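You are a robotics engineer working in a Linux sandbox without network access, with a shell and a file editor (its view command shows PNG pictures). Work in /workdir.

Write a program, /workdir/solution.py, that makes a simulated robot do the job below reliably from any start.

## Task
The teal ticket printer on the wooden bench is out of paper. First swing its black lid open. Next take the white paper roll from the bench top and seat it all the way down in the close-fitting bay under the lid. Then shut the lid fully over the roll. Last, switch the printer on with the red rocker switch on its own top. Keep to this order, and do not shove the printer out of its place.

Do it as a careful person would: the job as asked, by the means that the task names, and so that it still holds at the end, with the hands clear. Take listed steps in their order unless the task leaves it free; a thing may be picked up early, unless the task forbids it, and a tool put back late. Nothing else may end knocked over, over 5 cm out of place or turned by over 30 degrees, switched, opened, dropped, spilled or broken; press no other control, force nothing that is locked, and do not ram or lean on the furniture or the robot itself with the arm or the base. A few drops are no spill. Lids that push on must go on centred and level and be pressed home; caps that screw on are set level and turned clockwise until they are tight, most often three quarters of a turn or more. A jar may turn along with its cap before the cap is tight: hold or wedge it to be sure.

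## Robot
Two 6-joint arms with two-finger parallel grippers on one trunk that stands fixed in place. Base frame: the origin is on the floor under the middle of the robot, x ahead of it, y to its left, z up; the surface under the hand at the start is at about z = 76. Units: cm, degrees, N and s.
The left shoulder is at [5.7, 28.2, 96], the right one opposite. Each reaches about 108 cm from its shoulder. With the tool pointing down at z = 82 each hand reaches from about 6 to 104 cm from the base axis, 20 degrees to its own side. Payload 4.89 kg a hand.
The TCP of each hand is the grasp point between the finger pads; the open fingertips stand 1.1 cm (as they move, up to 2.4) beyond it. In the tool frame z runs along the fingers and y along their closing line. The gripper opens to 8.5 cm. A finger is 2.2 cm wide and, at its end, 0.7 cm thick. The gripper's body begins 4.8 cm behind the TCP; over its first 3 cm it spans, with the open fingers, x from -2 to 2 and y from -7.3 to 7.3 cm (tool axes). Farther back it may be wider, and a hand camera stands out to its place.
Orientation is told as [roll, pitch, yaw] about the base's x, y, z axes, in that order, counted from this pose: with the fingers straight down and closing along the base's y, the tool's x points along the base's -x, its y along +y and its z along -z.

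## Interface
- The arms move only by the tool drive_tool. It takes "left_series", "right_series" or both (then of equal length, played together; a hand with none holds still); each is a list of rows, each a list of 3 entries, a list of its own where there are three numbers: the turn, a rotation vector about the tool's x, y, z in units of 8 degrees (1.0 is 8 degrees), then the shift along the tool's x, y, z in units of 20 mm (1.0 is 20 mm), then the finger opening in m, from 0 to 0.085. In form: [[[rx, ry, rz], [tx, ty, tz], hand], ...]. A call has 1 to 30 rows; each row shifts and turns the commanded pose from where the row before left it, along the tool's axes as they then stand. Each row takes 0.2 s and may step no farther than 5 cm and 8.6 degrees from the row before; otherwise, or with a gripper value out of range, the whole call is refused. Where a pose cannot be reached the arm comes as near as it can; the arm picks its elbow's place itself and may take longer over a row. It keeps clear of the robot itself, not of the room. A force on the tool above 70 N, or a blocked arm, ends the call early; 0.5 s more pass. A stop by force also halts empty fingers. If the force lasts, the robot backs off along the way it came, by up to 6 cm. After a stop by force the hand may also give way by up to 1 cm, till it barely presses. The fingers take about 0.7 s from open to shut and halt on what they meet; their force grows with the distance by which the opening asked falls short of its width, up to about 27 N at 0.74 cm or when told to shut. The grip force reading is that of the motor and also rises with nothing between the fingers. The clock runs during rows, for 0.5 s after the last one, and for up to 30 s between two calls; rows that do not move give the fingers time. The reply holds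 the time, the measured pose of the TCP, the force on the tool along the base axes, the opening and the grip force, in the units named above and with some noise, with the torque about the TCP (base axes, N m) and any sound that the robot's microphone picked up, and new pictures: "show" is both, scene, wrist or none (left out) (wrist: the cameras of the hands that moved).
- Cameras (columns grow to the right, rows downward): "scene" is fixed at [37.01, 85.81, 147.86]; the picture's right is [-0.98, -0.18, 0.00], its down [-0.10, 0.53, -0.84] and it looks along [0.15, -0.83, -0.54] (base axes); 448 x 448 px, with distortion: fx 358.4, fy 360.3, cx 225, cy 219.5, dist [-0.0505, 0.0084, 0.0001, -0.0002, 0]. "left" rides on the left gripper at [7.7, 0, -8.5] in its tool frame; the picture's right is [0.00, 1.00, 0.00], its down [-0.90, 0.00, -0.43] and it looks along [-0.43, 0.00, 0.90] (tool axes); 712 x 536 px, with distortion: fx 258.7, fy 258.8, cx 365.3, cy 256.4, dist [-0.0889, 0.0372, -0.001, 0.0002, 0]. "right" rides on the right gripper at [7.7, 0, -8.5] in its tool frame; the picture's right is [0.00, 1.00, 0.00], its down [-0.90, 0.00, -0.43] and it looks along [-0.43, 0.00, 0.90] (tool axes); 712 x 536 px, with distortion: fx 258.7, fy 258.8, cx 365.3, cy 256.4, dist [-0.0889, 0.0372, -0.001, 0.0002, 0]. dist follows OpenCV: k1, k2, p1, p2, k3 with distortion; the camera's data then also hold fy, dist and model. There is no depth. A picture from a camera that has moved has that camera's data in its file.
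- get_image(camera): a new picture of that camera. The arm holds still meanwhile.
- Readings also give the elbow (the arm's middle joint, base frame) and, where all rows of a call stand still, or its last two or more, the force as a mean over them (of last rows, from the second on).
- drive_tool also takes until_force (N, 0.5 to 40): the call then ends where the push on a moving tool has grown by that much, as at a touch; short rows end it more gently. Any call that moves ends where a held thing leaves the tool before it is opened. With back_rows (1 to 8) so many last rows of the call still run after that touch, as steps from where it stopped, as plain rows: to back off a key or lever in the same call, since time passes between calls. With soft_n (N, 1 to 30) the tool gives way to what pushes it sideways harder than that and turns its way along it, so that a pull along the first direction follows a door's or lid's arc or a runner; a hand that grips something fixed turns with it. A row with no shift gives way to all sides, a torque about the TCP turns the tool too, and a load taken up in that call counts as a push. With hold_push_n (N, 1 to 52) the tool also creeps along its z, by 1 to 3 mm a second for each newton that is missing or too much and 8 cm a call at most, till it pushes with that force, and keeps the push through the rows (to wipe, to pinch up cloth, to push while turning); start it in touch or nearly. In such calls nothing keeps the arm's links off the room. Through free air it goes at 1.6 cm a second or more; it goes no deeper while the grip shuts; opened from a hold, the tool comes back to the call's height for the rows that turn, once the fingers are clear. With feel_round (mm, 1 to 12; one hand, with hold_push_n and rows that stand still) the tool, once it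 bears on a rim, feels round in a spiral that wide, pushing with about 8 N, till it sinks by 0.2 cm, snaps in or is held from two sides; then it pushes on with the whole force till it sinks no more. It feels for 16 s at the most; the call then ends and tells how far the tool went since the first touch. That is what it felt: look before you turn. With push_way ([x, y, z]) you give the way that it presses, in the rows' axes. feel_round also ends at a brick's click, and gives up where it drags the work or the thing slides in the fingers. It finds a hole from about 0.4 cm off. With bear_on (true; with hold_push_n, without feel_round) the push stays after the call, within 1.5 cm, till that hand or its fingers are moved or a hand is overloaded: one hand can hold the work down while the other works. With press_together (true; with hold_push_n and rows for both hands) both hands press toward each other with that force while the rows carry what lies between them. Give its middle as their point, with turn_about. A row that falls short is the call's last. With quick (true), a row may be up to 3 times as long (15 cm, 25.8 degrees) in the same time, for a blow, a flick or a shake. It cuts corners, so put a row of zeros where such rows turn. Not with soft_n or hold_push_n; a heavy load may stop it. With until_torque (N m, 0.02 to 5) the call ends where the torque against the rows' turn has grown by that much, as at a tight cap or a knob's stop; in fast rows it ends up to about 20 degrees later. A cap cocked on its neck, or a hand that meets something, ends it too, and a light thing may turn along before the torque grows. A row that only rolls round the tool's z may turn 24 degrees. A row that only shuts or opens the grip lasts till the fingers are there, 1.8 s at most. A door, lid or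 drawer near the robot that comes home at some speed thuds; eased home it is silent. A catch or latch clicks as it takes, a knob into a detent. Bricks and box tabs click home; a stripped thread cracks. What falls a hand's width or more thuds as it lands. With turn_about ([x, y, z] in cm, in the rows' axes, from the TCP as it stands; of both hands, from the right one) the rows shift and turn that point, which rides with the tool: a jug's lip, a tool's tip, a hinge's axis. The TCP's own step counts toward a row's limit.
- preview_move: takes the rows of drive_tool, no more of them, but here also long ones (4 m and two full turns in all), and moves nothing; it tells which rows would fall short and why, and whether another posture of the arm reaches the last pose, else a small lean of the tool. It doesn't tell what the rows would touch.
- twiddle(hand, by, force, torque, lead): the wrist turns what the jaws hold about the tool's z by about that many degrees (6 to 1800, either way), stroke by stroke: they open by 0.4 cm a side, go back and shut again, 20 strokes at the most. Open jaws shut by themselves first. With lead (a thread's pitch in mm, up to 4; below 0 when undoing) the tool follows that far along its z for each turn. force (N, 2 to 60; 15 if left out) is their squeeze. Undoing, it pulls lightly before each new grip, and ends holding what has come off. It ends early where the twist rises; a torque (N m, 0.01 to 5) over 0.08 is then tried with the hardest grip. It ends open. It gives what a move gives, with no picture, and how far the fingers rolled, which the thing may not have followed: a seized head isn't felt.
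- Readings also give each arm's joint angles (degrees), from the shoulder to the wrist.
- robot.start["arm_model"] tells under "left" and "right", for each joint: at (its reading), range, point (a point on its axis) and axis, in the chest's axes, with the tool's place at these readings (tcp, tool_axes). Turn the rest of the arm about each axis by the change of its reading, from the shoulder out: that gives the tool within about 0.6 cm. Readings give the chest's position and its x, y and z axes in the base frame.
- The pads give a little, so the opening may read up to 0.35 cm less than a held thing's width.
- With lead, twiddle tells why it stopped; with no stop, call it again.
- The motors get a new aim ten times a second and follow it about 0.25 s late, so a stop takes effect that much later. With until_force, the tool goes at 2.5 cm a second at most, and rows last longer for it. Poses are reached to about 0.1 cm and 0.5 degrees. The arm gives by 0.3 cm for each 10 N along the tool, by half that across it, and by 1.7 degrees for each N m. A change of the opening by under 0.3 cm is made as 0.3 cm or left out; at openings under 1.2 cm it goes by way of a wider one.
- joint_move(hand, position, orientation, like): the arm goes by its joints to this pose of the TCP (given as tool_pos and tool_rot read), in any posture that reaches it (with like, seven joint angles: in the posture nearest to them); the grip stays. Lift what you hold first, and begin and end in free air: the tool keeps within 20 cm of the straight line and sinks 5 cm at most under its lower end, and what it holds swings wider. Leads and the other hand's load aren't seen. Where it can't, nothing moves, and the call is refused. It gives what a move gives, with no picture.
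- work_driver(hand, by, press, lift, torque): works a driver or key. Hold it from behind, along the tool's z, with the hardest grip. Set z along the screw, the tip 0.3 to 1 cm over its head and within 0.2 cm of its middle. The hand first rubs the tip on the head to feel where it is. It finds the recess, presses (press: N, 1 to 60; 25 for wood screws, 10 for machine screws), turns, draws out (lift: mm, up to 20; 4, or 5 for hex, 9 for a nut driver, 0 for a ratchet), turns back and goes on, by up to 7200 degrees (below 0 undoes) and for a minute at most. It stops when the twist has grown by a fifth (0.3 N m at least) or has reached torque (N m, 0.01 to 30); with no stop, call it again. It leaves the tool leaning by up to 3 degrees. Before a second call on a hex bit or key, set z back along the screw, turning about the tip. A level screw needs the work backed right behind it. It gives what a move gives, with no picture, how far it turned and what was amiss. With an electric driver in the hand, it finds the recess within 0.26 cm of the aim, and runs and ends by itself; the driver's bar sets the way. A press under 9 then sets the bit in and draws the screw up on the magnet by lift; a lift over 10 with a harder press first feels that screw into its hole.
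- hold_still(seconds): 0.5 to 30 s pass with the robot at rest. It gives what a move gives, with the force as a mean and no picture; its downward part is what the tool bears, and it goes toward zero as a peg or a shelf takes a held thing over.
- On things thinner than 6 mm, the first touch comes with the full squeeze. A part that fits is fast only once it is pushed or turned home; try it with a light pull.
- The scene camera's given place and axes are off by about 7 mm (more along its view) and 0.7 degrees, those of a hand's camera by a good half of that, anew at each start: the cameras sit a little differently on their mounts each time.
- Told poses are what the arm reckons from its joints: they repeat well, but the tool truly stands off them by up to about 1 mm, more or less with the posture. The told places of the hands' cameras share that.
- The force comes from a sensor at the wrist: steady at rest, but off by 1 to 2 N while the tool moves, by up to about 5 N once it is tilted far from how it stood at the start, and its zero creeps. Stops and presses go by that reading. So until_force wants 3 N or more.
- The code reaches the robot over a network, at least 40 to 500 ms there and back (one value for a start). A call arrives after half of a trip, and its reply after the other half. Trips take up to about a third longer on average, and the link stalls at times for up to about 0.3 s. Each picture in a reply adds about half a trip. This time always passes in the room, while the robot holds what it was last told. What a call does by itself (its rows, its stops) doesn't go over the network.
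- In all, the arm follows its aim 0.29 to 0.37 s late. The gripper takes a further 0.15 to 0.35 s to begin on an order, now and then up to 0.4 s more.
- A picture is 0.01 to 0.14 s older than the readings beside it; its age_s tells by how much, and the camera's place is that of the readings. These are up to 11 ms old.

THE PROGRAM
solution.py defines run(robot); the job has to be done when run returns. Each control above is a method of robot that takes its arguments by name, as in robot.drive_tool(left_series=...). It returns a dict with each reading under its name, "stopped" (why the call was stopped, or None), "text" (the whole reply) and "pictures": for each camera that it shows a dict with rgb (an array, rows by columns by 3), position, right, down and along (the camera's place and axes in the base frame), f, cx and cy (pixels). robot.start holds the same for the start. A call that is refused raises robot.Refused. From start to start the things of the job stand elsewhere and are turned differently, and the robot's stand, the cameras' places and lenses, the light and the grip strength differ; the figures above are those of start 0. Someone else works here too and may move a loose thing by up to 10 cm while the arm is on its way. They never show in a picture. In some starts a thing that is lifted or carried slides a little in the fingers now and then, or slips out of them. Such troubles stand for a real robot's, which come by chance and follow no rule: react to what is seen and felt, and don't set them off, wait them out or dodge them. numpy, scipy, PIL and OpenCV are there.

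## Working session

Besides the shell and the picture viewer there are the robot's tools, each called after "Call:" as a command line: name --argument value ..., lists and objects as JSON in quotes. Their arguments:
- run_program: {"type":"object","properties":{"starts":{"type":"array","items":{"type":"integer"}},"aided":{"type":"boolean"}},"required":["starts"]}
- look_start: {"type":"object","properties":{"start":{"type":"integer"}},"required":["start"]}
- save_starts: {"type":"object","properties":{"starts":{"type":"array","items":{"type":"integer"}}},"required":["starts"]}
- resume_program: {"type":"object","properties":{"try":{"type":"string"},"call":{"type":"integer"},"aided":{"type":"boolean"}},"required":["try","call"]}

Start 0 reads:
t: 0.0
left_tool_pos: [48.8, 27.6, 116.17]
left_tool_rot: [0.0, 0.0, 0.0]
left_wrist_force: [0.0, 0.0, 0.0]
left_moment: [0.0, 0.0, 0.0]
left_grip_width: 8.53
left_finger_force: 0.1
left_joint angles: [1.3, -8.1, 0.0, 94.8, 86.6, 90.0, 1.3]
left_elbow: [-0.02, 41.4, 138.11]
right_tool_pos: [53.86, -15.49, 117.22]
right_tool_rot: [0.0, 0.0, 0.0]
right_wrist_force: [0.0, 0.0, 0.0]
right_moment: [0.0, 0.0, 0.0]
right_grip_width: 8.53
right_finger_force: 0.0
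right_joint angles: [14.8, 5.4, 0.0, 80.1, 85.5, 90.0, 14.8]
right_elbow: [9.62, -40.29, 138.3]
chest position: [0.01, 0.01, 96.0]
chest axes: [[1.0, -0.0002, 0.0], [0.0002, 1.0, 0.0], [0.0, 0.0, 1.0]]
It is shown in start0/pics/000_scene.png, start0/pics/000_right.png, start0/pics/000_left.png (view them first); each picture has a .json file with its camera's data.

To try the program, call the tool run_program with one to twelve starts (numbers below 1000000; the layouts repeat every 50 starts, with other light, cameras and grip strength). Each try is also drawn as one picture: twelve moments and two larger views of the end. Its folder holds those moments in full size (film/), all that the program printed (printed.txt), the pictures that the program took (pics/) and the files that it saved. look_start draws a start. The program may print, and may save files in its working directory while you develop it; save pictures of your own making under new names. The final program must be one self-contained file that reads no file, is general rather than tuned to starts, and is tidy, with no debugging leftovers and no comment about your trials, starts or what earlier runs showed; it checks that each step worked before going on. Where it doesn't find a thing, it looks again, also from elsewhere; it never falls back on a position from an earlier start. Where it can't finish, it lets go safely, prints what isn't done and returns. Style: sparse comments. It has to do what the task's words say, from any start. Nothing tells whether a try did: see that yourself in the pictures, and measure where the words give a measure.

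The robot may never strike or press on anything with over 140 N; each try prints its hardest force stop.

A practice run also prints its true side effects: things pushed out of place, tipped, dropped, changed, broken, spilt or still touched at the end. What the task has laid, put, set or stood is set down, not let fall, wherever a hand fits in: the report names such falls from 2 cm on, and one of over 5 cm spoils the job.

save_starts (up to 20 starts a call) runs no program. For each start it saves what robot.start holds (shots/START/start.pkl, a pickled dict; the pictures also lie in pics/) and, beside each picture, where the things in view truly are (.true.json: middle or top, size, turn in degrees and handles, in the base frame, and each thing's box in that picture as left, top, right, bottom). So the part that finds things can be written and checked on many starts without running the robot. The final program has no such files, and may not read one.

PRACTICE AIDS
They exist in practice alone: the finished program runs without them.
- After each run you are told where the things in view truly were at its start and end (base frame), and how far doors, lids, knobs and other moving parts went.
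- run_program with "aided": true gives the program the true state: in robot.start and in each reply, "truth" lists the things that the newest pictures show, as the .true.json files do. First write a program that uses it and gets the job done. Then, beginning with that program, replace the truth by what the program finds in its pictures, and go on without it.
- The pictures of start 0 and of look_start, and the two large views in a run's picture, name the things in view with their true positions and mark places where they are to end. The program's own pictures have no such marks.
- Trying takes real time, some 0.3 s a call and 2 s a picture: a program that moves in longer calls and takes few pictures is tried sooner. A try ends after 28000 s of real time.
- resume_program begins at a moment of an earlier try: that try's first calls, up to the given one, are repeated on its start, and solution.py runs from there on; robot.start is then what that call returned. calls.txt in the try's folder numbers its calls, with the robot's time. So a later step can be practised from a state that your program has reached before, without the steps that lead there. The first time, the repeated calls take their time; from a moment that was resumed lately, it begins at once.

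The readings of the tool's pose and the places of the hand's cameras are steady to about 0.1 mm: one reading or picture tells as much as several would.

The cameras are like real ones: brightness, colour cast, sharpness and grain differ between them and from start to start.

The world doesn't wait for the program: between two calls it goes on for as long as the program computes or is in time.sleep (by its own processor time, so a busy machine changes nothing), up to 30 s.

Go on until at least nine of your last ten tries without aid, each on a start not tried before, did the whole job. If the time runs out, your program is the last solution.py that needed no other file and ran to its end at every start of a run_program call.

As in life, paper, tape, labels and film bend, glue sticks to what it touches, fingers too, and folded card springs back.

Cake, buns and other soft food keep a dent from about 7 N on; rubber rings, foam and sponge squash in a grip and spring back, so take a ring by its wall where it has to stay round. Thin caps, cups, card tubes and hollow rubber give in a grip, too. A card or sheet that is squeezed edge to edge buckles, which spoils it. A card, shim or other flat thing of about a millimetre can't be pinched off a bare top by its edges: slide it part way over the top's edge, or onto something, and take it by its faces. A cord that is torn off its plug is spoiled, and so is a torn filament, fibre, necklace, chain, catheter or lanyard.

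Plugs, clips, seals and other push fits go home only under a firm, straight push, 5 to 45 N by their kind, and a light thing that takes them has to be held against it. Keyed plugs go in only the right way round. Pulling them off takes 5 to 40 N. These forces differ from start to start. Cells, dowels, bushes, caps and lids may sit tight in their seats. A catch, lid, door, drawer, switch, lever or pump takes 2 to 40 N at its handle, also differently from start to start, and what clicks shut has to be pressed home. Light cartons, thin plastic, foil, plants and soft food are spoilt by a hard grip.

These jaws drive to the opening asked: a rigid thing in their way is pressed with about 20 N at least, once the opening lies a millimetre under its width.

```bash
cd /workdir; ls -laR . | head -60; cat start0/pics/*.json; nproc; python3 -V; pip list 2>/dev/null
```

```text
.:
total 16
drwxr-xr-x  4 agent agent 4096 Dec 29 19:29 .
drwxr-xr-x 22 root  root  4096 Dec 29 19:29 ..
drwxr-xr-x  2 agent agent 4096 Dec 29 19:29 pics
drwxr-xr-x  3 agent agent 4096 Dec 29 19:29 start0

./pics:
total 8
drwxr-xr-x 2 agent agent 4096 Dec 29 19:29 .
drwxr-xr-x 4 agent agent 4096 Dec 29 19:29 ..

./start0:
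total 12
drwxr-xr-x 3 agent agent 4096 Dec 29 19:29 .
drwxr-xr-x 4 agent agent 4096 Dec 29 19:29 ..
drwxr-xr-x 2 agent agent 4096 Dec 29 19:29 pics

./start0/pics:
total 1416
drwxr-xr-x 2 agent agent   4096 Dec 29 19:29 .
drwxr-xr-x 3 agent agent   4096 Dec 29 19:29 ..
-rw-r--r-- 1 agent agent    267 Jan  1  1970 000_left.json
-rw-r--r-- 1 agent agent 524580 Jan  1  1970 000_left.png
-rw-r--r-- 1 agent agent    274 Jan  1  1970 000_right.json
-rw-r--r-- 1 agent agent 571277 Jan  1  1970 000_right.png
-rw-r--r-- 1 agent agent    276 Jan  1  1970 000_scene.json
-rw-r--r-- 1 agent agent 326122 Jan  1  1970 000_scene.png
{"position": [41.1, 27.56, 124.61], "right": [-0.0008, 1.0, -0.0013], "down": [0.9029, 0.0012, 0.43], "along": [0.43, -0.0008, -0.9029], "f": 258.7, "cx": 365.3, "cy": 256.4, "fy": 258.8, "dist": [-0.0889, 0.0372, -0.001, 0.0002, 0], "model": "radial", "age_s": 0.03}{"position": [46.14, -15.46, 125.66], "right": [-0.0008, 1.0, -0.0013], "down": [0.9029, 0.0014, 0.4297], "along": [0.4297, -0.0008, -0.9029], "f": 258.7, "cx": 365.3, "cy": 256.4, "fy": 258.8, "dist": [-0.0889, 0.0372, -0.001, 0.0002, 0], "model": "radial", "age_s": 0.048}{"position": [37.01, 85.81, 147.86], "right": [-0.9838, -0.1792, 0.0], "down": [-0.0972, 0.5339, -0.8399], "along": [0.1505, -0.8263, -0.5427], "f": 358.4, "cx": 225.0, "cy": 219.5, "fy": 360.3, "dist": [-0.0505, 0.0084, 0.0001, -0.0002, 0], "model": "radial", "age_s": 0.047}2
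Python 3.13.15
```

View /workdir/start0/pics/000_scene.png

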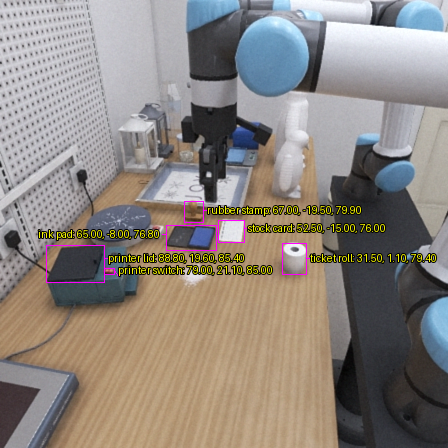

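View /workdir/start0/pics/000_right.png

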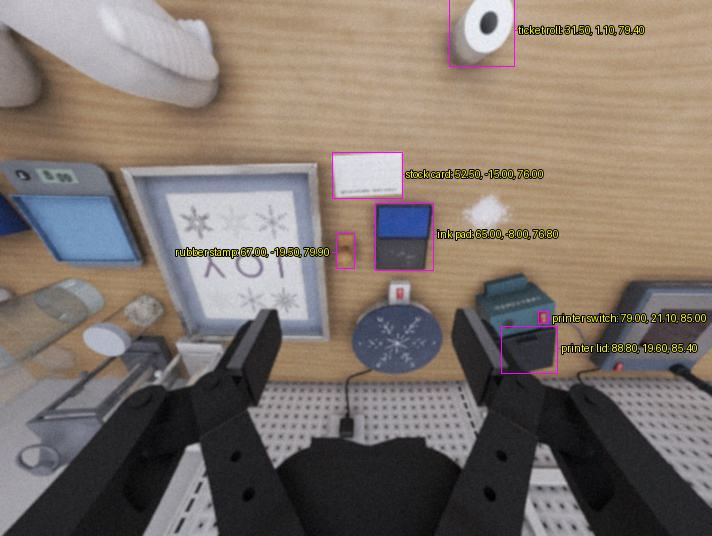

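View /workdir/start0/pics/000_left.png

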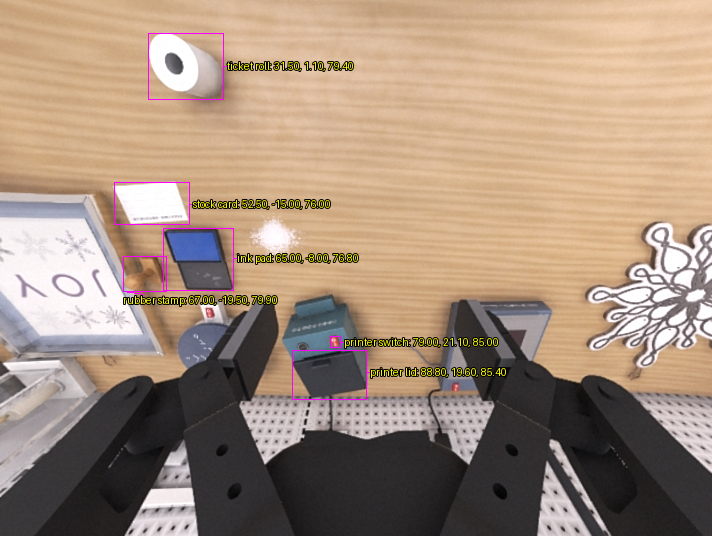

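Call:
save_starts --starts '[0,1,2,3,4,5,6,7,8,9,10,11,12,13,14,15,16,17,18,19]'

```text
shots/0: start.pkl, pics/000_scene.true.json, pics/000_right.true.json, pics/000_left.true.json
shots/1: start.pkl, pics/000_scene.true.json, pics/000_right.true.json, pics/000_left.true.json
shots/2: start.pkl, pics/000_scene.true.json, pics/000_right.true.json, pics/000_left.true.json
shots/3: start.pkl, pics/000_scene.true.json, pics/000_right.true.json, pics/000_left.true.json
shots/4: start.pkl, pics/000_scene.true.json, pics/000_right.true.json, pics/000_left.true.json
shots/5: start.pkl, pics/000_scene.true.json, pics/000_right.true.json, pics/000_left.true.json
shots/6: start.pkl, pics/000_scene.true.json, pics/000_right.true.json, pics/000_left.true.json
shots/7: start.pkl, pics/000_scene.true.json, pics/000_right.true.json, pics/000_left.true.json
shots/8: start.pkl, pics/000_scene.true.json, pics/000_right.true.json, pics/000_left.true.json
shots/9: start.pkl, pics/000_scene.true.json, pics/000_right.true.json, pics/000_left.true.json
shots/10: start.pkl, pics/000_scene.true.json, pics/000_right.true.json, pics/000_left.true.json
shots/11: start.pkl, pics/000_scene.true.json, pics/000_right.true.json, pics/000_left.true.json
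shots/12: start.pkl, pics/000_scene.true.json, pics/000_right.true.json, pics/000_left.true.json
shots/13: start.pkl, pics/000_scene.true.json, pics/000_right.true.json, pics/000_left.true.json
shots/14: start.pkl, pics/000_scene.true.json, pics/000_right.true.json, pics/000_left.true.json
shots/15: start.pkl, pics/000_scene.true.json, pics/000_right.true.json, pics/000_left.true.json
shots/16: start.pkl, pics/000_scene.true.json, pics/000_right.true.json, pics/000_left.true.json
shots/17: start.pkl, pics/000_scene.true.json, pics/000_right.true.json, pics/000_left.true.json
shots/18: start.pkl, pics/000_scene.true.json, pics/000_right.true.json, pics/000_left.true.json
shots/19: start.pkl, pics/000_scene.true.json, pics/000_right.true.json, pics/000_left.true.json
```

```bash
cd /workdir; ls -R shots/0; for f in shots/0/pics/*.true.json; do echo $f; cat $f; echo; done; python3 -c "
import pickle,numpy as np
s=pickle.load(open('shots/0/start.pkl','rb'))
for k,v in s.items():
    if k=='pictures':
        for c,p in v.items(): print(c,{a:(b if a!='rgb' else b.shape) for a,b in p.items()})
    else: print(k,':',v)
"; python3 -c "import cv2,scipy,numpy,PIL;print(cv2.__version__,scipy.__version__,numpy.__version__,PIL.__version__)"; python3 -c "import matplotlib"; python3 -c "import torch"; which gcc g++; free -g
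```

```text
shots/0:
pics
start.pkl

shots/0/pics:
000_left.json
000_left.png
000_left.true.json
000_right.json
000_right.png
000_right.true.json
000_scene.json
000_scene.png
000_scene.true.json
shots/0/pics/000_left.true.json
{"time_s": 0.0, "things": [{"name": "printer lid", "centre": [88.8, 19.6, 85.4], "handles": [[83.7, 18.2, 87.0]], "moves": "turns", "axis": [-0.26, 0.97, 0.0], "pivot": [94.8, 21.2, 85.4], "now": -0.0, "shut_open": [0.0, 100.0], "box": [292, 350, 366, 399]}, {"name": "ticket roll", "centre": [31.5, 1.1, 79.4], "size": [6.4, 6.4, 6.8], "yaw": 11.0, "tilt": 0, "foot_top_z": [76.0, 82.8], "box": [148, 33, 223, 99]}, {"name": "printer switch", "centre": [79.0, 21.1, 85.0], "handles": [[79.7, 21.3, 85.5], [78.2, 20.9, 85.3]], "moves": "turns", "axis": [0.26, -0.97, 0.0], "pivot": [79.1, 21.1, 84.9], "now": 9.0, "shut_open": [9.0, -9.0], "box": [330, 336, 340, 347]}, {"name": "rubber stamp", "centre": [67.0, -19.5, 79.9], "size": [6.2, 3.2, 7.8], "yaw": 0.0, "tilt": 0, "foot_top_z": [76.0, 83.8], "handles": [[67.0, -19.5, 82.1]], "box": [123, 256, 166, 291]}, {"name": "stock card", "centre": [52.5, -15.0, 76.0], "size": [12.7, 7.6, 0.1], "yaw": -87.0, "tilt": 0, "foot_top_z": [76.0, 76.1], "box": [114, 182, 189, 224]}, {"name": "ink pad", "centre": [65.0, -8.0, 76.8], "size": [11.0, 14.4, 1.6], "yaw": -90.0, "tilt": 0, "foot_top_z": [76.0, 77.6], "box": [163, 228, 233, 290]}]}
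shots/0/pics/000_right.true.json
{"time_s": 0.0, "things": [{"name": "printer lid", "centre": [88.8, 19.6, 85.4], "handles": [[83.7, 18.2, 87.0]], "moves": "turns", "axis": [-0.26, 0.97, 0.0], "pivot": [94.8, 21.2, 85.4], "now": -0.0, "shut_open": [0.0, 100.0], "box": [501, 326, 557, 373]}, {"name": "ticket roll", "centre": [31.5, 1.1, 79.4], "size": [6.4, 6.4, 6.8], "yaw": 11.0, "tilt": 0, "foot_top_z": [76.0, 82.8], "box": [449, -10, 514, 66]}, {"name": "printer switch", "centre": [79.0, 21.1, 85.0], "handles": [[79.7, 21.3, 85.5], [78.2, 20.9, 85.3]], "moves": "turns", "axis": [0.26, -0.97, 0.0], "pivot": [79.1, 21.1, 84.9], "now": 9.0, "shut_open": [9.0, -9.0], "box": [538, 311, 548, 323]}, {"name": "rubber stamp", "centre": [67.0, -19.5, 79.9], "size": [6.2, 3.2, 7.8], "yaw": 0.0, "tilt": 0, "foot_top_z": [76.0, 83.8], "handles": [[67.0, -19.5, 82.1]], "box": [336, 233, 354, 268]}, {"name": "stock card", "centre": [52.5, -15.0, 76.0], "size": [12.7, 7.6, 0.1], "yaw": -87.0, "tilt": 0, "foot_top_z": [76.0, 76.1], "box": [332, 152, 402, 198]}, {"name": "ink pad", "centre": [65.0, -8.0, 76.8], "size": [11.0, 14.4, 1.6], "yaw": -90.0, "tilt": 0, "foot_top_z": [76.0, 77.6], "box": [375, 203, 433, 270]}]}
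shots/0/pics/000_scene.true.json
{"time_s": 0.0, "things": [{"name": "printer lid", "centre": [88.8, 19.6, 85.4], "handles": [[83.7, 18.2, 87.0]], "moves": "turns", "axis": [-0.26, 0.97, 0.0], "pivot": [94.8, 21.2, 85.4], "now": -0.0, "shut_open": [0.0, 100.0], "box": [46, 245, 104, 282]}, {"name": "ticket roll", "centre": [31.5, 1.1, 79.4], "size": [6.4, 6.4, 6.8], "yaw": 11.0, "tilt": 0, "foot_top_z": [76.0, 82.8], "box": [282, 243, 306, 274]}, {"name": "printer switch", "centre": [79.0, 21.1, 85.0], "handles": [[79.7, 21.3, 85.5], [78.2, 20.9, 85.3]], "moves": "turns", "axis": [0.26, -0.97, 0.0], "pivot": [79.1, 21.1, 84.9], "now": 9.0, "shut_open": [9.0, -9.0], "box": [104, 268, 114, 274]}, {"name": "rubber stamp", "centre": [67.0, -19.5, 79.9], "size": [6.2, 3.2, 7.8], "yaw": 0.0, "tilt": 0, "foot_top_z": [76.0, 83.8], "handles": [[67.0, -19.5, 82.1]], "box": [184, 201, 203, 222]}, {"name": "stock card", "centre": [52.5, -15.0, 76.0], "size": [12.7, 7.6, 0.1], "yaw": -87.0, "tilt": 0, "foot_top_z": [76.0, 76.1], "box": [218, 220, 244, 242]}, {"name": "ink pad", "centre": [65.0, -8.0, 76.8], "size": [11.0, 14.4, 1.6], "yaw": -90.0, "tilt": 0, "foot_top_z": [76.0, 77.6], "box": [166, 225, 216, 250]}]}
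stopped : None
text : t: 0.0
left_tool_pos: [48.8, 27.6, 116.17]
left_tool_rot: [0.0, 0.0, 0.0]
left_wrist_force: [0.0, 0.0, 0.0]
left_moment: [0.0, 0.0, 0.0]
left_grip_width: 8.53
left_finger_force: 0.1
left_joint angles: [1.3, -8.1, 0.0, 94.8, 86.6, 90.0, 1.3]
left_elbow: [-0.02, 41.4, 138.11]
right_tool_pos: [53.86, -15.49, 117.22]
right_tool_rot: [0.0, 0.0, 0.0]
right_wrist_force: [0.0, 0.0, 0.0]
right_moment: [0.0, 0.0, 0.0]
right_grip_width: 8.53
right_finger_force: 0.0
right_joint angles: [14.8, 5.4, 0.0, 80.1, 85.5, 90.0, 14.8]
right_elbow: [9.62, -40.29, 138.3]
chest position: [0.01, 0.01, 96.0]
chest axes: [[1.0, -0.0002, 0.0], [0.0002, 1.0, 0.0], [0.0, 0.0, 1.0]]
t : 0.0
left_tool_pos : [48.8, 27.6, 116.17]
left_tool_rot : [0.0, 0.0, 0.0]
left_wrist_force : [0.0, 0.0, 0.0]
left_moment : [0.0, 0.0, 0.0]
left_grip_width : 8.53
left_finger_force : 0.1
left_joint angles : [1.3, -8.1, 0.0, 94.8, 86.6, 90.0, 1.3]
left_elbow : [-0.02, 41.4, 138.11]
right_tool_pos : [53.86, -15.49, 117.22]
right_tool_rot : [0.0, 0.0, 0.0]
right_wrist_force : [0.0, 0.0, 0.0]
right_moment : [0.0, 0.0, 0.0]
right_grip_width : 8.53
right_finger_force : 0.0
right_joint angles : [14.8, 5.4, 0.0, 80.1, 85.5, 90.0, 14.8]
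right_elbow : [9.62, -40.29, 138.3]
chest position : [0.01, 0.01, 96.0]
chest axes : [[1.0, -0.0002, 0.0], [0.0002, 1.0, 0.0], [0.0, 0.0, 1.0]]
scene {'position': array([ 37.01,  85.81, 147.86]), 'right': array([-0.9838, -0.1792,  0.    ]), 'down': array([-0.0972,  0.5339, -0.8399]), 'along': array([ 0.1505, -0.8263, -0.5427]), 'f': 358.4, 'cx': 225.0, 'cy': 219.5, 'fy': 360.3, 'dist': array([-0.0505,  0.0084,  0.0001, -0.0002,  0.    ]), 'model': 'radial', 'age_s': 0.047, 'rgb': (448, 448, 3)}
right {'position': array([ 46.14, -15.46, 125.66]), 'right': array([-8.0e-04,  1.0e+00, -1.3e-03]), 'down': array([0.9029, 0.0014, 0.4297]), 'along': array([ 4.297e-01, -8.000e-04, -9.029e-01]), 'f': 258.7, 'cx': 365.3, 'cy': 256.4, 'fy': 258.8, 'dist': array([-0.0889,  0.0372, -0.001 ,  0.0002,  0.    ]), 'model': 'radial', 'age_s': 0.048, 'rgb': (536, 712, 3)}
left {'position': array([ 41.1 ,  27.56, 124.61]), 'right': array([-8.0e-04,  1.0e+00, -1.3e-03]), 'down': array([0.9029, 0.0012, 0.43  ]), 'along': array([ 4.300e-01, -8.000e-04, -9.029e-01]), 'f': 258.7, 'cx': 365.3, 'cy': 256.4, 'fy': 258.8, 'dist': array([-0.0889,  0.0372, -0.001 ,  0.0002,  0.    ]), 'model': 'radial', 'age_s': 0.03, 'rgb': (536, 712, 3)}
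arm_model : {'left': {'at': [1.32, -8.15, 0.0, 94.77, 86.64, 89.99, 1.33], 'range': [[-170.0, 170.0], [-95.0, 112.0], [0.0, 0.0], [2.0, 164.0], [-66.0, 273.0], [-170.0, 170.0], [-175.0, 175.0]], 'point': [[6.0, 42.0, 0.0], [5.68, 28.2, 0.0], [5.68, 28.2, 0.0], [-0.04, 41.44, 42.07], [39.09, 40.54, 44.38], [38.79, 27.84, 44.38], [48.79, 27.61, 34.38]], 'axis': [[0.0, 0.0, -1.0], [0.023, 0.9997, 0.0], [0.0, 0.0, 0.0], [0.023, 0.9997, 0.0], [-0.023, -0.9997, 0.0], [0.9997, -0.023, 0.0003], [-0.0003, 0.0002, 1.0]], 'slides': [False, False, False, False, False, False, False], 'tcp': [48.8, 27.61, 20.18], 'tool_axes': [[-1.0, -0.0001, -0.0003], [-0.0001, 1.0, -0.0002], [0.0003, -0.0002, -1.0]]}, 'right': {'at': [14.81, 5.35, 0.0, 80.11, 85.46, 89.99, 14.8], 'range': [[-170.0, 170.0], [-95.0, 112.0], [0.0, 0.0], [2.0, 164.0], [-66.0, 273.0], [-170.0, 170.0], [-175.0, 175.0]], 'point': [[6.0, -42.0, 0.0], [2.47, -28.66, 0.0], [2.47, -28.66, 0.0], [9.66, -40.31, 42.31], [47.43, -30.32, 45.41], [44.19, -18.04, 45.41], [53.85, -15.48, 35.41]], 'axis': [[0.0, 0.0, 1.0], [-0.2557, 0.9668, 0.0], [0.0, 0.0, 0.0], [-0.2557, 0.9668, 0.0], [0.2557, -0.9668, 0.0], [-0.9668, -0.2557, 0.0001], [-0.0001, 0.0001, -1.0]], 'slides': [False, False, False, False, False, False, False], 'tcp': [53.85, -15.48, 21.21], 'tool_axes': [[-1.0, -0.0002, 0.0001], [-0.0002, 1.0, 0.0001], [-0.0001, 0.0001, -1.0]]}}
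4.12.0 1.16.1 2.3.5 12.3.0
               total        used        free      shared  buff/cache   available
Mem:               3           0           3           0           0           3
Swap:              0           0           0Traceback (most recent call last):
  File "<string>", line 1, in <module>
    import matplotlib
ModuleNotFoundError: No module named 'matplotlib'
Traceback (most recent call last):
  File "<string>", line 1, in <module>
    import torch
ModuleNotFoundError: No module named 'torch'
which: no gcc in (/usr/local/sbin:/usr/local/bin:/usr/sbin:/usr/bin:/sbin:/bin)
which: no g++ in (/usr/local/sbin:/usr/local/bin:/usr/sbin:/usr/bin:/sbin:/bin)
```

Call:
save_starts --starts '[20,21,22,23,24,25,26,27,28,29,30,31,32,33,34,35,36,37,38,39]'

```text
shots/20: start.pkl, pics/000_scene.true.json, pics/000_right.true.json, pics/000_left.true.json
shots/21: start.pkl, pics/000_scene.true.json, pics/000_right.true.json, pics/000_left.true.json
shots/22: start.pkl, pics/000_scene.true.json, pics/000_right.true.json, pics/000_left.true.json
shots/23: start.pkl, pics/000_scene.true.json, pics/000_right.true.json, pics/000_left.true.json
shots/24: start.pkl, pics/000_scene.true.json, pics/000_right.true.json, pics/000_left.true.json
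shots/25: start.pkl, pics/000_scene.true.json, pics/000_right.true.json, pics/000_left.true.json
shots/26: start.pkl, pics/000_scene.true.json, pics/000_right.true.json, pics/000_left.true.json
shots/27: start.pkl, pics/000_scene.true.json, pics/000_right.true.json, pics/000_left.true.json
shots/28: start.pkl, pics/000_scene.true.json, pics/000_right.true.json, pics/000_left.true.json
shots/29: start.pkl, pics/000_scene.true.json, pics/000_right.true.json, pics/000_left.true.json
shots/30: start.pkl, pics/000_scene.true.json, pics/000_right.true.json, pics/000_left.true.json
shots/31: start.pkl, pics/000_scene.true.json, pics/000_right.true.json, pics/000_left.true.json
shots/32: start.pkl, pics/000_scene.true.json, pics/000_right.true.json, pics/000_left.true.json
shots/33: start.pkl, pics/000_scene.true.json, pics/000_right.true.json, pics/000_left.true.json
shots/34: start.pkl, pics/000_scene.true.json, pics/000_right.true.json, pics/000_left.true.json
shots/35: start.pkl, pics/000_scene.true.json, pics/000_right.true.json, pics/000_left.true.json
shots/36: start.pkl, pics/000_scene.true.json, pics/000_right.true.json, pics/000_left.true.json
shots/37: start.pkl, pics/000_scene.true.json, pics/000_right.true.json, pics/000_left.true.json
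shots/38: start.pkl, pics/000_scene.true.json, pics/000_right.true.json, pics/000_left.true.json
shots/39: start.pkl, pics/000_scene.true.json, pics/000_right.true.json, pics/000_left.true.json
```

```bash
cd /workdir; cat > tab.py <<'E'
import json,glob,pickle,numpy as np
for s in range(40):
    T={};vis={}
    for c in ['scene','left','right']:
        for t in json.load(open(f'shots/{s}/pics/000_{c}.true.json'))['things']:
            T[t['name']]=t; vis.setdefault(t['name'],'');vis[t['name']]+=c[0]
    st=pickle.load(open(f'shots/{s}/start.pkl','rb'))
    l=T.get('printer lid');r=T.get('ticket roll');w=T.get('printer switch')
    o=f'{s:2d} '
    if l:
        a=np.array(l['axis']); u=np.array([a[1],-a[0],0]); yaw=np.degrees(np.arctan2(u[1],u[0]))
        p=np.array(l['pivot']); R=np.array([u,a,[0,0,1]]); R=R/np.linalg.norm(R,axis=1)[:,None]
        o+=f"piv {l['pivot']} yaw {yaw:.0f} c{(R@(l['centre']-p)).round(1)} h{(R@(l['handles'][0]-p)).round(1)} {l['shut_open'][1]} {vis['printer lid']}"
        if w: o+=f" sw {(R@(w['pivot']-p)).round(1)} ax{(R@w['axis']).round(1)} {w['now']} {vis['printer switch']}"
    if r: o+=f"\n      roll {r['centre']} {r['size']} {r['tilt']} {r['foot_top_z']} {vis['ticket roll']}  L{st['left_tool_pos']} R{st['right_tool_pos']} {[k for k in T if k not in ('printer lid','ticket roll','printer switch')]}"
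    print(o)
E
python3 tab.py
cat > mont.py <<'E'
import sys,cv2,numpy as np
def mont(files,out,cols,scale=1):
    ims=[cv2.imread(f) if isinstance(f,str) else f for f in files]
    ims=[cv2.resize(i,None,fx=scale,fy=scale,interpolation=cv2.INTER_AREA if scale<1 else cv2.INTER_CUBIC) for i in ims]
    h=max(i.shape[0] for i in ims);w=max(i.shape[1] for i in ims)
    rows=(len(ims)+cols-1)//cols
    M=np.zeros((rows*h,cols*w,3),np.uint8)
    for k,i in enumerate(ims):
        M[k//cols*h:k//cols*h+i.shape[0],k%cols*w:k%cols*w+i.shape[1]]=i
    cv2.imwrite(out,M)
if __name__=='__main__':
    mont(sys.argv[4:],sys.argv[1],int(sys.argv[2]),float(sys.argv[3]))
E
mkdir -p v; python3 mont.py v/a.png 4 1 $(for i in 1 2 3 4 5 6 7 8 9 10 11 12; do echo shots/$i/pics/000_scene.png; done)
```

```text
 0 piv [94.8, 21.2, 85.4] yaw 15 c[-6.2  0.   0. ] h[-11.5  -0.    1.6] 100.0 slr sw [-15.2   4.   -0.5] ax[ 0. -1.  0.] 9.0 slr
      roll [31.5, 1.1, 79.4] [6.4, 6.4, 6.8] 0 [76.0, 82.8] slr  L[48.8, 27.6, 116.17] R[53.86, -15.49, 117.22] ['rubber stamp', 'stock card', 'ink pad']
 1 piv [94.8, 21.2, 85.4] yaw 15 c[-6.2  0.   0. ] h[-11.5  -0.    1.6] 100.0 slr sw [-15.2   4.   -0.5] ax[ 0. -1.  0.] 9.0 slr
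      roll [29.6, -3.4, 79.4] [6.4, 6.4, 6.8] 0 [76.0, 82.8] slr  L[59.7, 40.75, 113.99] R[53.72, -16.15, 114.33] ['rubber stamp', 'stock card', 'ink pad', 'turntable switch', 'small glitter penguin', 'print key']
 2 piv [94.8, 16.2, 85.4] yaw 15 c[-6.2  0.   0. ] h[-11.5  -0.    1.6] 100.0 slr sw [-15.2   4.   -0.5] ax[ 0. -1.  0.] 9.0 slr
      roll [32.9, -13.5, 79.4] [6.4, 6.4, 6.8] 0 [76.0, 82.8] slr  L[60.67, 28.9, 116.22] R[57.72, -22.47, 111.69] ['rubber stamp', 'stock card', 'ink pad', 'turntable switch', 'print key', 'small glitter penguin', 'framed joy sign']
 3 piv [94.8, 26.2, 85.4] yaw 15 c[-6.2  0.   0. ] h[-11.5  -0.    1.6] 100.0 slr sw [-15.2   4.   -0.5] ax[ 0. -1.  0.] 9.0 slr
      roll [27.8, -27.0, 79.4] [6.4, 6.4, 6.8] 0 [76.0, 82.8] slr  L[49.38, 26.45, 111.18] R[54.05, -14.73, 110.79] ['rubber stamp', 'stock card', 'ink pad', 'small glitter penguin', 'turntable switch', 'print key', 'framed joy sign']
 4 piv [99.8, 16.2, 85.4] yaw 15 c[-6.2  0.   0. ] h[-11.5  -0.    1.6] 100.0 slr sw [-15.2   4.   -0.5] ax[ 0. -1.  0.] 9.0 slr
      roll [30.5, -12.2, 79.4] [6.4, 6.4, 6.8] 0 [76.0, 82.8] slr  L[48.96, 27.31, 118.62] R[52.08, -20.75, 118.5] ['stock card', 'rubber stamp']
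 5 piv [94.8, 11.2, 85.4] yaw 15 c[-6.2  0.   0. ] h[-11.5  -0.    1.6] 100.0 slr sw [-15.2   4.   -0.5] ax[ 0. -1.  0.] 9.0 slr
      roll [31.5, -12.8, 79.4] [6.4, 6.4, 6.8] 0 [76.0, 82.8] slr  L[51.94, 21.08, 119.81] R[51.78, -21.59, 110.71] ['stock card', 'ink pad', 'rubber stamp', 'turntable switch', 'small glitter penguin']
 6 piv [94.8, 21.2, 85.4] yaw 15 c[-6.2  0.   0. ] h[-11.5  -0.    1.6] 100.0 slr sw [-15.2   4.   -0.5] ax[ 0. -1.  0.] 9.0 slr
      roll [40.6, 2.4, 79.4] [6.4, 6.4, 6.8] 0 [76.0, 82.8] slr  L[59.62, 49.09, 113.86] R[46.67, -8.44, 115.81] ['stock card', 'ink pad', 'rubber stamp', 'price checker']
 7 piv [94.8, 21.2, 85.4] yaw 15 c[-6.2  0.   0. ] h[-11.5  -0.    1.6] 100.0 slr sw [-15.2   4.   -0.5] ax[ 0. -1.  0.] 9.0 slr
      roll [38.1, -28.5, 79.4] [6.4, 6.4, 6.8] 0 [76.0, 82.8] slr  L[49.82, 25.64, 119.72] R[44.84, -15.72, 121.43] []
 8 piv [94.8, 16.2, 85.4] yaw 15 c[-6.2  0.   0. ] h[-11.5  -0.    1.6] 100.0 slr sw [-15.2   4.   -0.5] ax[ 0. -1.  0.] 9.0 slr
      roll [28.4, -15.9, 79.4] [6.4, 6.4, 6.8] 0 [76.0, 82.8] slr  L[55.03, 36.96, 121.09] R[46.3, -10.15, 119.42] ['stock card']
 9 piv [94.8, 16.2, 85.4] yaw 15 c[-6.2  0.   0. ] h[-11.5  -0.    1.6] 100.0 slr sw [-15.2   4.   -0.5] ax[ 0. -1.  0.] 9.0 slr
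      roll [46.3, -7.0, 79.4] [6.4, 6.4, 6.8] 0 [76.0, 82.8] slr  L[52.97, 30.55, 113.85] R[61.38, -21.5, 111.27] ['rubber stamp', 'ink pad', 'stock card', 'turntable switch', 'turntable plate', 'framed joy sign', 'display turntable']
10 piv [94.8, 21.2, 85.4] yaw 15 c[-6.2  0.   0. ] h[-11.5  -0.    1.6] 100.0 slr sw [-15.2   4.   -0.5] ax[ 0. -1.  0.] 9.0 slr
      roll [40.2, -15.5, 79.4] [6.4, 6.4, 6.8] 0 [76.0, 82.8] slr  L[50.31, 24.9, 117.77] R[53.15, -17.74, 118.51] ['rubber stamp', 'stock card', 'ink pad']
11 piv [94.8, 16.2, 85.4] yaw 15 c[-6.2  0.   0. ] h[-11.5  -0.    1.6] 100.0 slr sw [-15.2   4.   -0.5] ax[ 0. -1.  0.] 9.0 slr
      roll [51.0, -6.6, 79.4] [6.4, 6.4, 6.8] 0 [76.0, 82.8] slr  L[50.92, 23.45, 117.85] R[46.71, -8.52, 115.27] ['stock card', 'ink pad', 'rubber stamp']
12 piv [94.8, 16.2, 85.4] yaw 15 c[-6.2  0.   0. ] h[-11.5  -0.    1.6] 100.0 slr sw [-15.2   4.   -0.5] ax[ 0. -1.  0.] 9.0 slr
      roll [27.4, -5.8, 79.4] [6.4, 6.4, 6.8] 0 [76.0, 82.8] slr  L[57.28, 27.39, 117.15] R[46.09, -11.29, 119.66] ['printer roll bay', 'print key', 'stock card']
13 piv [94.8, 11.2, 85.4] yaw 15 c[-6.2  0.   0. ] h[-11.5  -0.    1.6] 100.0 slr sw [-15.2   4.   -0.5] ax[ 0. -1.  0.] 9.0 slr
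      roll [34.3, -41.6, 79.4] [6.4, 6.4, 6.8] 0 [76.0, 82.8] slr  L[52.01, 20.85, 110.6] R[51.78, -21.54, 114.73] ['stock card', 'rubber stamp', 'ink pad', 'print key', 'turntable switch']
14 piv [94.8, 16.2, 85.4] yaw 15 c[-6.2  0.   0. ] h[-11.5  -0.    1.6] 100.0 slr sw [-15.2   4.   -0.5] ax[ 0. -1.  0.] 9.0 slr
      roll [37.1, -15.0, 79.4] [6.4, 6.4, 6.8] 0 [76.0, 82.8] slr  L[53.35, 36.12, 116.61] R[46.13, -10.8, 120.51] []
15 piv [99.8, 11.2, 85.4] yaw 15 c[-6.2  0.   0. ] h[-11.5  -0.    1.6] 100.0 slr sw [-15.2   4.   -0.5] ax[ 0. -1.  0.] 9.0 slr
      roll [41.4, -35.5, 79.4] [6.4, 6.4, 6.8] 0 [76.0, 82.8] slr  L[53.17, 17.75, 113.73] R[52.91, -18.66, 116.43] ['stock card', 'ink pad', 'rubber stamp']
16 piv [99.8, 16.2, 85.4] yaw 15 c[-6.2  0.   0. ] h[-11.5  -0.    1.6] 100.0 slr sw [-15.2   4.   -0.5] ax[ 0. -1.  0.] 9.0 slr
      roll [42.9, -18.0, 79.4] [6.4, 6.4, 6.8] 0 [76.0, 82.8] slr  L[62.07, 25.74, 111.54] R[52.75, -18.91, 110.55] ['stock card', 'rubber stamp', 'ink pad', 'print key', 'small glitter penguin', 'turntable switch', 'ticket printer']
17 piv [94.8, 21.2, 85.4] yaw 15 c[-6.2  0.   0. ] h[-11.5  -0.    1.6] 100.0 slr sw [-15.2   4.   -0.5] ax[ 0. -1.  0.] 9.0 slr
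      roll [29.0, -1.9, 79.4] [6.4, 6.4, 6.8] 0 [76.0, 82.8] slr  L[46.91, 36.33, 113.67] R[46.89, -7.26, 112.67] ['stock card', 'ink pad', 'rubber stamp']
18 piv [99.8, 21.2, 85.4] yaw 15 c[-6.2  0.   0. ] h[-11.5  -0.    1.6] 100.0 slr sw [-15.2   4.   -0.5] ax[ 0. -1.  0.] 9.0 slr
      roll [39.9, -18.6, 79.4] [6.4, 6.4, 6.8] 0 [76.0, 82.8] slr  L[46.96, 30.59, 116.75] R[52.89, -18.65, 117.19] ['stock card', 'small glitter penguin', 'rubber stamp', 'ink pad']
19 piv [94.8, 21.2, 85.4] yaw 15 c[-6.2  0.   0. ] h[-11.5  -0.    1.6] 100.0 slr sw [-15.2   4.   -0.5] ax[ 0. -1.  0.] 9.0 slr
      roll [38.3, 3.2, 79.4] [6.4, 6.4, 6.8] 0 [76.0, 82.8] slr  L[60.35, 47.89, 112.55] R[47.11, -5.06, 115.57] ['stock card', 'ink pad', 'price checker', 'rubber stamp']
20 piv [94.8, 16.2, 85.4] yaw 15 c[-6.2  0.   0. ] h[-11.5  -0.    1.6] 100.0 slr sw [-15.2   4.   -0.5] ax[ 0. -1.  0.] 9.0 slr
      roll [40.9, -30.1, 79.4] [6.4, 6.4, 6.8] 0 [76.0, 82.8] slr  L[59.63, 21.7, 114.46] R[59.75, -23.18, 111.69] ['rubber stamp', 'stock card', 'ink pad', 'turntable switch', 'print key', 'framed joy sign', 'ticket printer', 'small glitter penguin', 'turntable plate']
21 piv [94.8, 16.2, 85.4] yaw 15 c[-6.2  0.   0. ] h[-11.5  -0.    1.6] 100.0 slr sw [-15.2   4.   -0.5] ax[ 0. -1.  0.] 9.0 slr
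      roll [29.9, -18.6, 79.4] [6.4, 6.4, 6.8] 0 [76.0, 82.8] slr  L[58.32, 24.12, 116.62] R[45.25, -14.2, 121.53] ['printer roll bay', 'print key']
22 piv [94.8, 16.2, 85.4] yaw 15 c[-6.2  0.   0. ] h[-11.5  -0.    1.6] 100.0 slr sw [-15.2   4.   -0.5] ax[ 0. -1.  0.] 9.0 slr
      roll [27.9, -7.9, 79.4] [6.4, 6.4, 6.8] 0 [76.0, 82.8] slr  L[54.42, 32.84, 118.0] R[46.38, -9.94, 117.65] ['printer roll bay', 'stock card', 'ink pad']
23 piv [99.8, 11.2, 85.4] yaw 15 c[-6.2  0.   0. ] h[-11.5  -0.    1.6] 100.0 slr sw [-15.2   4.   -0.5] ax[ 0. -1.  0.] 9.0 slr
      roll [45.4, -37.4, 79.4] [6.4, 6.4, 6.8] 0 [76.0, 82.8] slr  L[56.72, 23.35, 115.78] R[52.77, -18.98, 116.91] ['stock card', 'ink pad', 'rubber stamp']
24 piv [99.8, 16.2, 85.4] yaw 15 c[-6.2  0.   0. ] h[-11.5  -0.    1.6] 100.0 slr sw [-15.2   4.   -0.5] ax[ 0. -1.  0.] 9.0 slr
      roll [34.7, -36.9, 79.4] [6.4, 6.4, 6.8] 0 [76.0, 82.8] slr  L[53.62, 29.07, 119.56] R[49.89, -25.54, 116.99] ['small glitter penguin', 'stock card', 'rubber stamp']
25 piv [99.8, 21.2, 85.4] yaw 15 c[-6.2  0.   0. ] h[-11.5  -0.    1.6] 100.0 slr sw [-15.2   4.   -0.5] ax[ 0. -1.  0.] 9.0 slr
      roll [47.5, 5.4, 79.4] [6.4, 6.4, 6.8] 0 [76.0, 82.8] slr  L[57.98, 46.6, 117.39] R[54.32, -13.82, 114.93] ['stock card', 'rubber stamp', 'ink pad', 'small glitter penguin']
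26 piv [99.8, 11.2, 85.4] yaw 15 c[-6.2  0.   0. ] h[-11.5  -0.    1.6] 100.0 slr sw [-15.2   4.   -0.5] ax[ 0. -1.  0.] 9.0 slr
      roll [43.4, -7.9, 79.4] [6.4, 6.4, 6.8] 0 [76.0, 82.8] slr  L[49.4, 26.51, 120.54] R[57.41, -16.08, 113.82] ['ink pad', 'stock card', 'rubber stamp', 'turntable switch']
27 piv [99.8, 11.2, 85.4] yaw 15 c[-6.2  0.   0. ] h[-11.5  -0.    1.6] 100.0 slr sw [-15.2   4.   -0.5] ax[ 0. -1.  0.] 9.0 slr
      roll [39.1, -29.7, 79.4] [6.4, 6.4, 6.8] 0 [76.0, 82.8] slr  L[60.79, 24.69, 114.08] R[50.47, -24.37, 118.63] ['stock card', 'print key']
28 piv [99.8, 21.2, 85.4] yaw 15 c[-6.2  0.   0. ] h[-11.5  -0.    1.6] 100.0 slr sw [-15.2   4.   -0.5] ax[ 0. -1.  0.] 9.0 slr
      roll [47.5, -19.8, 79.4] [6.4, 6.4, 6.8] 0 [76.0, 82.8] slr  L[49.05, 27.11, 121.33] R[46.11, -11.17, 118.87] ['stock card']
29 piv [94.8, 21.2, 85.4] yaw 15 c[-6.2  0.   0. ] h[-11.5  -0.    1.6] 100.0 slr sw [-15.2   4.   -0.5] ax[ 0. -1.  0.] 9.0 slr
      roll [40.5, -21.7, 79.4] [6.4, 6.4, 6.8] 0 [76.0, 82.8] slr  L[53.47, 33.9, 120.21] R[53.57, -16.51, 115.11] ['rubber stamp', 'stock card', 'ink pad', 'turntable switch', 'small glitter penguin']
30 piv [94.8, 21.2, 85.4] yaw 15 c[-6.2  0.   0. ] h[-11.5  -0.    1.6] 100.0 slr sw [-15.2   4.   -0.5] ax[ 0. -1.  0.] 9.0 slr
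      roll [34.6, -23.5, 79.4] [6.4, 6.4, 6.8] 0 [76.0, 82.8] slr  L[54.18, 38.01, 119.03] R[53.78, -15.75, 111.56] ['stock card', 'rubber stamp', 'ink pad', 'turntable switch', 'small glitter penguin']
31 piv [94.8, 16.2, 85.4] yaw 15 c[-6.2  0.   0. ] h[-11.5  -0.    1.6] 100.0 slr sw [-15.2   4.   -0.5] ax[ 0. -1.  0.] 9.0 slr
      roll [45.4, -9.1, 79.4] [6.4, 6.4, 6.8] 0 [76.0, 82.8] slr  L[58.91, 27.22, 117.65] R[56.95, -22.01, 117.26] ['rubber stamp', 'stock card', 'ink pad', 'print key', 'turntable switch']
32 piv [94.8, 16.2, 85.4] yaw 15 c[-6.2  0.   0. ] h[-11.5  -0.    1.6] 100.0 slr sw [-15.2   4.   -0.5] ax[ 0. -1.  0.] 9.0 slr
      roll [30.1, -9.1, 79.4] [6.4, 6.4, 6.8] 0 [76.0, 82.8] slr  L[61.39, 32.59, 116.26] R[46.26, -10.58, 119.43] ['print key', 'stock card']
33 piv [94.8, 26.2, 85.4] yaw 15 c[-6.2  0.   0. ] h[-11.5  -0.    1.6] 100.0 slr sw [-15.2   4.   -0.5] ax[ 0. -1.  0.] 9.0 slr
      roll [27.7, -24.7, 79.4] [6.4, 6.4, 6.8] 0 [76.0, 82.8] slr  L[48.46, 28.28, 111.78] R[53.89, -15.42, 114.34] ['rubber stamp', 'stock card', 'ink pad', 'small glitter penguin', 'print key', 'turntable switch']
34 piv [94.8, 21.2, 85.4] yaw 15 c[-6.2  0.   0. ] h[-11.5  -0.    1.6] 100.0 slr sw [-15.2   4.   -0.5] ax[ 0. -1.  0.] 9.0 slr
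      roll [25.0, -6.6, 79.4] [6.4, 6.4, 6.8] 0 [76.0, 82.8] slr  L[43.97, 34.78, 118.79] R[54.07, -14.81, 114.46] ['rubber stamp', 'stock card', 'ink pad', 'turntable switch']
35 piv [94.8, 16.2, 85.4] yaw 15 c[-6.2  0.   0. ] h[-11.5  -0.    1.6] 100.0 slr sw [-15.2   4.   -0.5] ax[ 0. -1.  0.] 9.0 slr
      roll [31.6, -33.3, 79.4] [6.4, 6.4, 6.8] 0 [76.0, 82.8] slr  L[52.69, 19.1, 119.68] R[61.64, -24.11, 110.62] ['rubber stamp', 'ink pad', 'stock card', 'turntable switch', 'framed joy sign', 'turntable plate', 'display turntable', 'small glitter penguin']
36 piv [99.8, 11.2, 85.4] yaw 15 c[-6.2  0.   0. ] h[-11.5  -0.    1.6] 100.0 slr sw [-15.2   4.   -0.5] ax[ 0. -1.  0.] 9.0 slr
      roll [34.1, -11.5, 79.4] [6.4, 6.4, 6.8] 0 [76.0, 82.8] slr  L[47.7, 29.5, 115.39] R[56.96, -25.58, 111.38] ['stock card', 'rubber stamp', 'ink pad', 'turntable switch', 'small glitter penguin']
37 piv [99.8, 16.2, 85.4] yaw 15 c[-6.2  0.   0. ] h[-11.5  -0.    1.6] 100.0 slr sw [-15.2   4.   -0.5] ax[ 0. -1.  0.] 9.0 slr
      roll [46.0, -28.8, 79.4] [6.4, 6.4, 6.8] 0 [76.0, 82.8] slr  L[56.79, 32.12, 112.28] R[52.08, -20.73, 115.31] ['stock card', 'rubber stamp', 'ink pad', 'small glitter penguin']
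38 piv [99.8, 16.2, 85.4] yaw 15 c[-6.2  0.   0. ] h[-11.5  -0.    1.6] 100.0 slr sw [-15.2   4.   -0.5] ax[ 0. -1.  0.] 9.0 slr
      roll [36.6, -24.7, 79.4] [6.4, 6.4, 6.8] 0 [76.0, 82.8] slr  L[52.21, 20.56, 112.14] R[54.07, -15.01, 116.19] ['stock card', 'ink pad', 'rubber stamp', 'print key']
39 piv [94.8, 16.2, 85.4] yaw 15 c[-6.2  0.   0. ] h[-11.5  -0.    1.6] 100.0 slr sw [-15.2   4.   -0.5] ax[ 0. -1.  0.] 9.0 slr
      roll [27.2, -19.9, 79.4] [6.4, 6.4, 6.8] 0 [76.0, 82.8] slr  L[50.1, 25.15, 119.01] R[63.2, -27.63, 112.8] ['rubber stamp', 'ink pad', 'stock card', 'turntable switch', 'framed joy sign', 'turntable plate', 'small glitter penguin']
```

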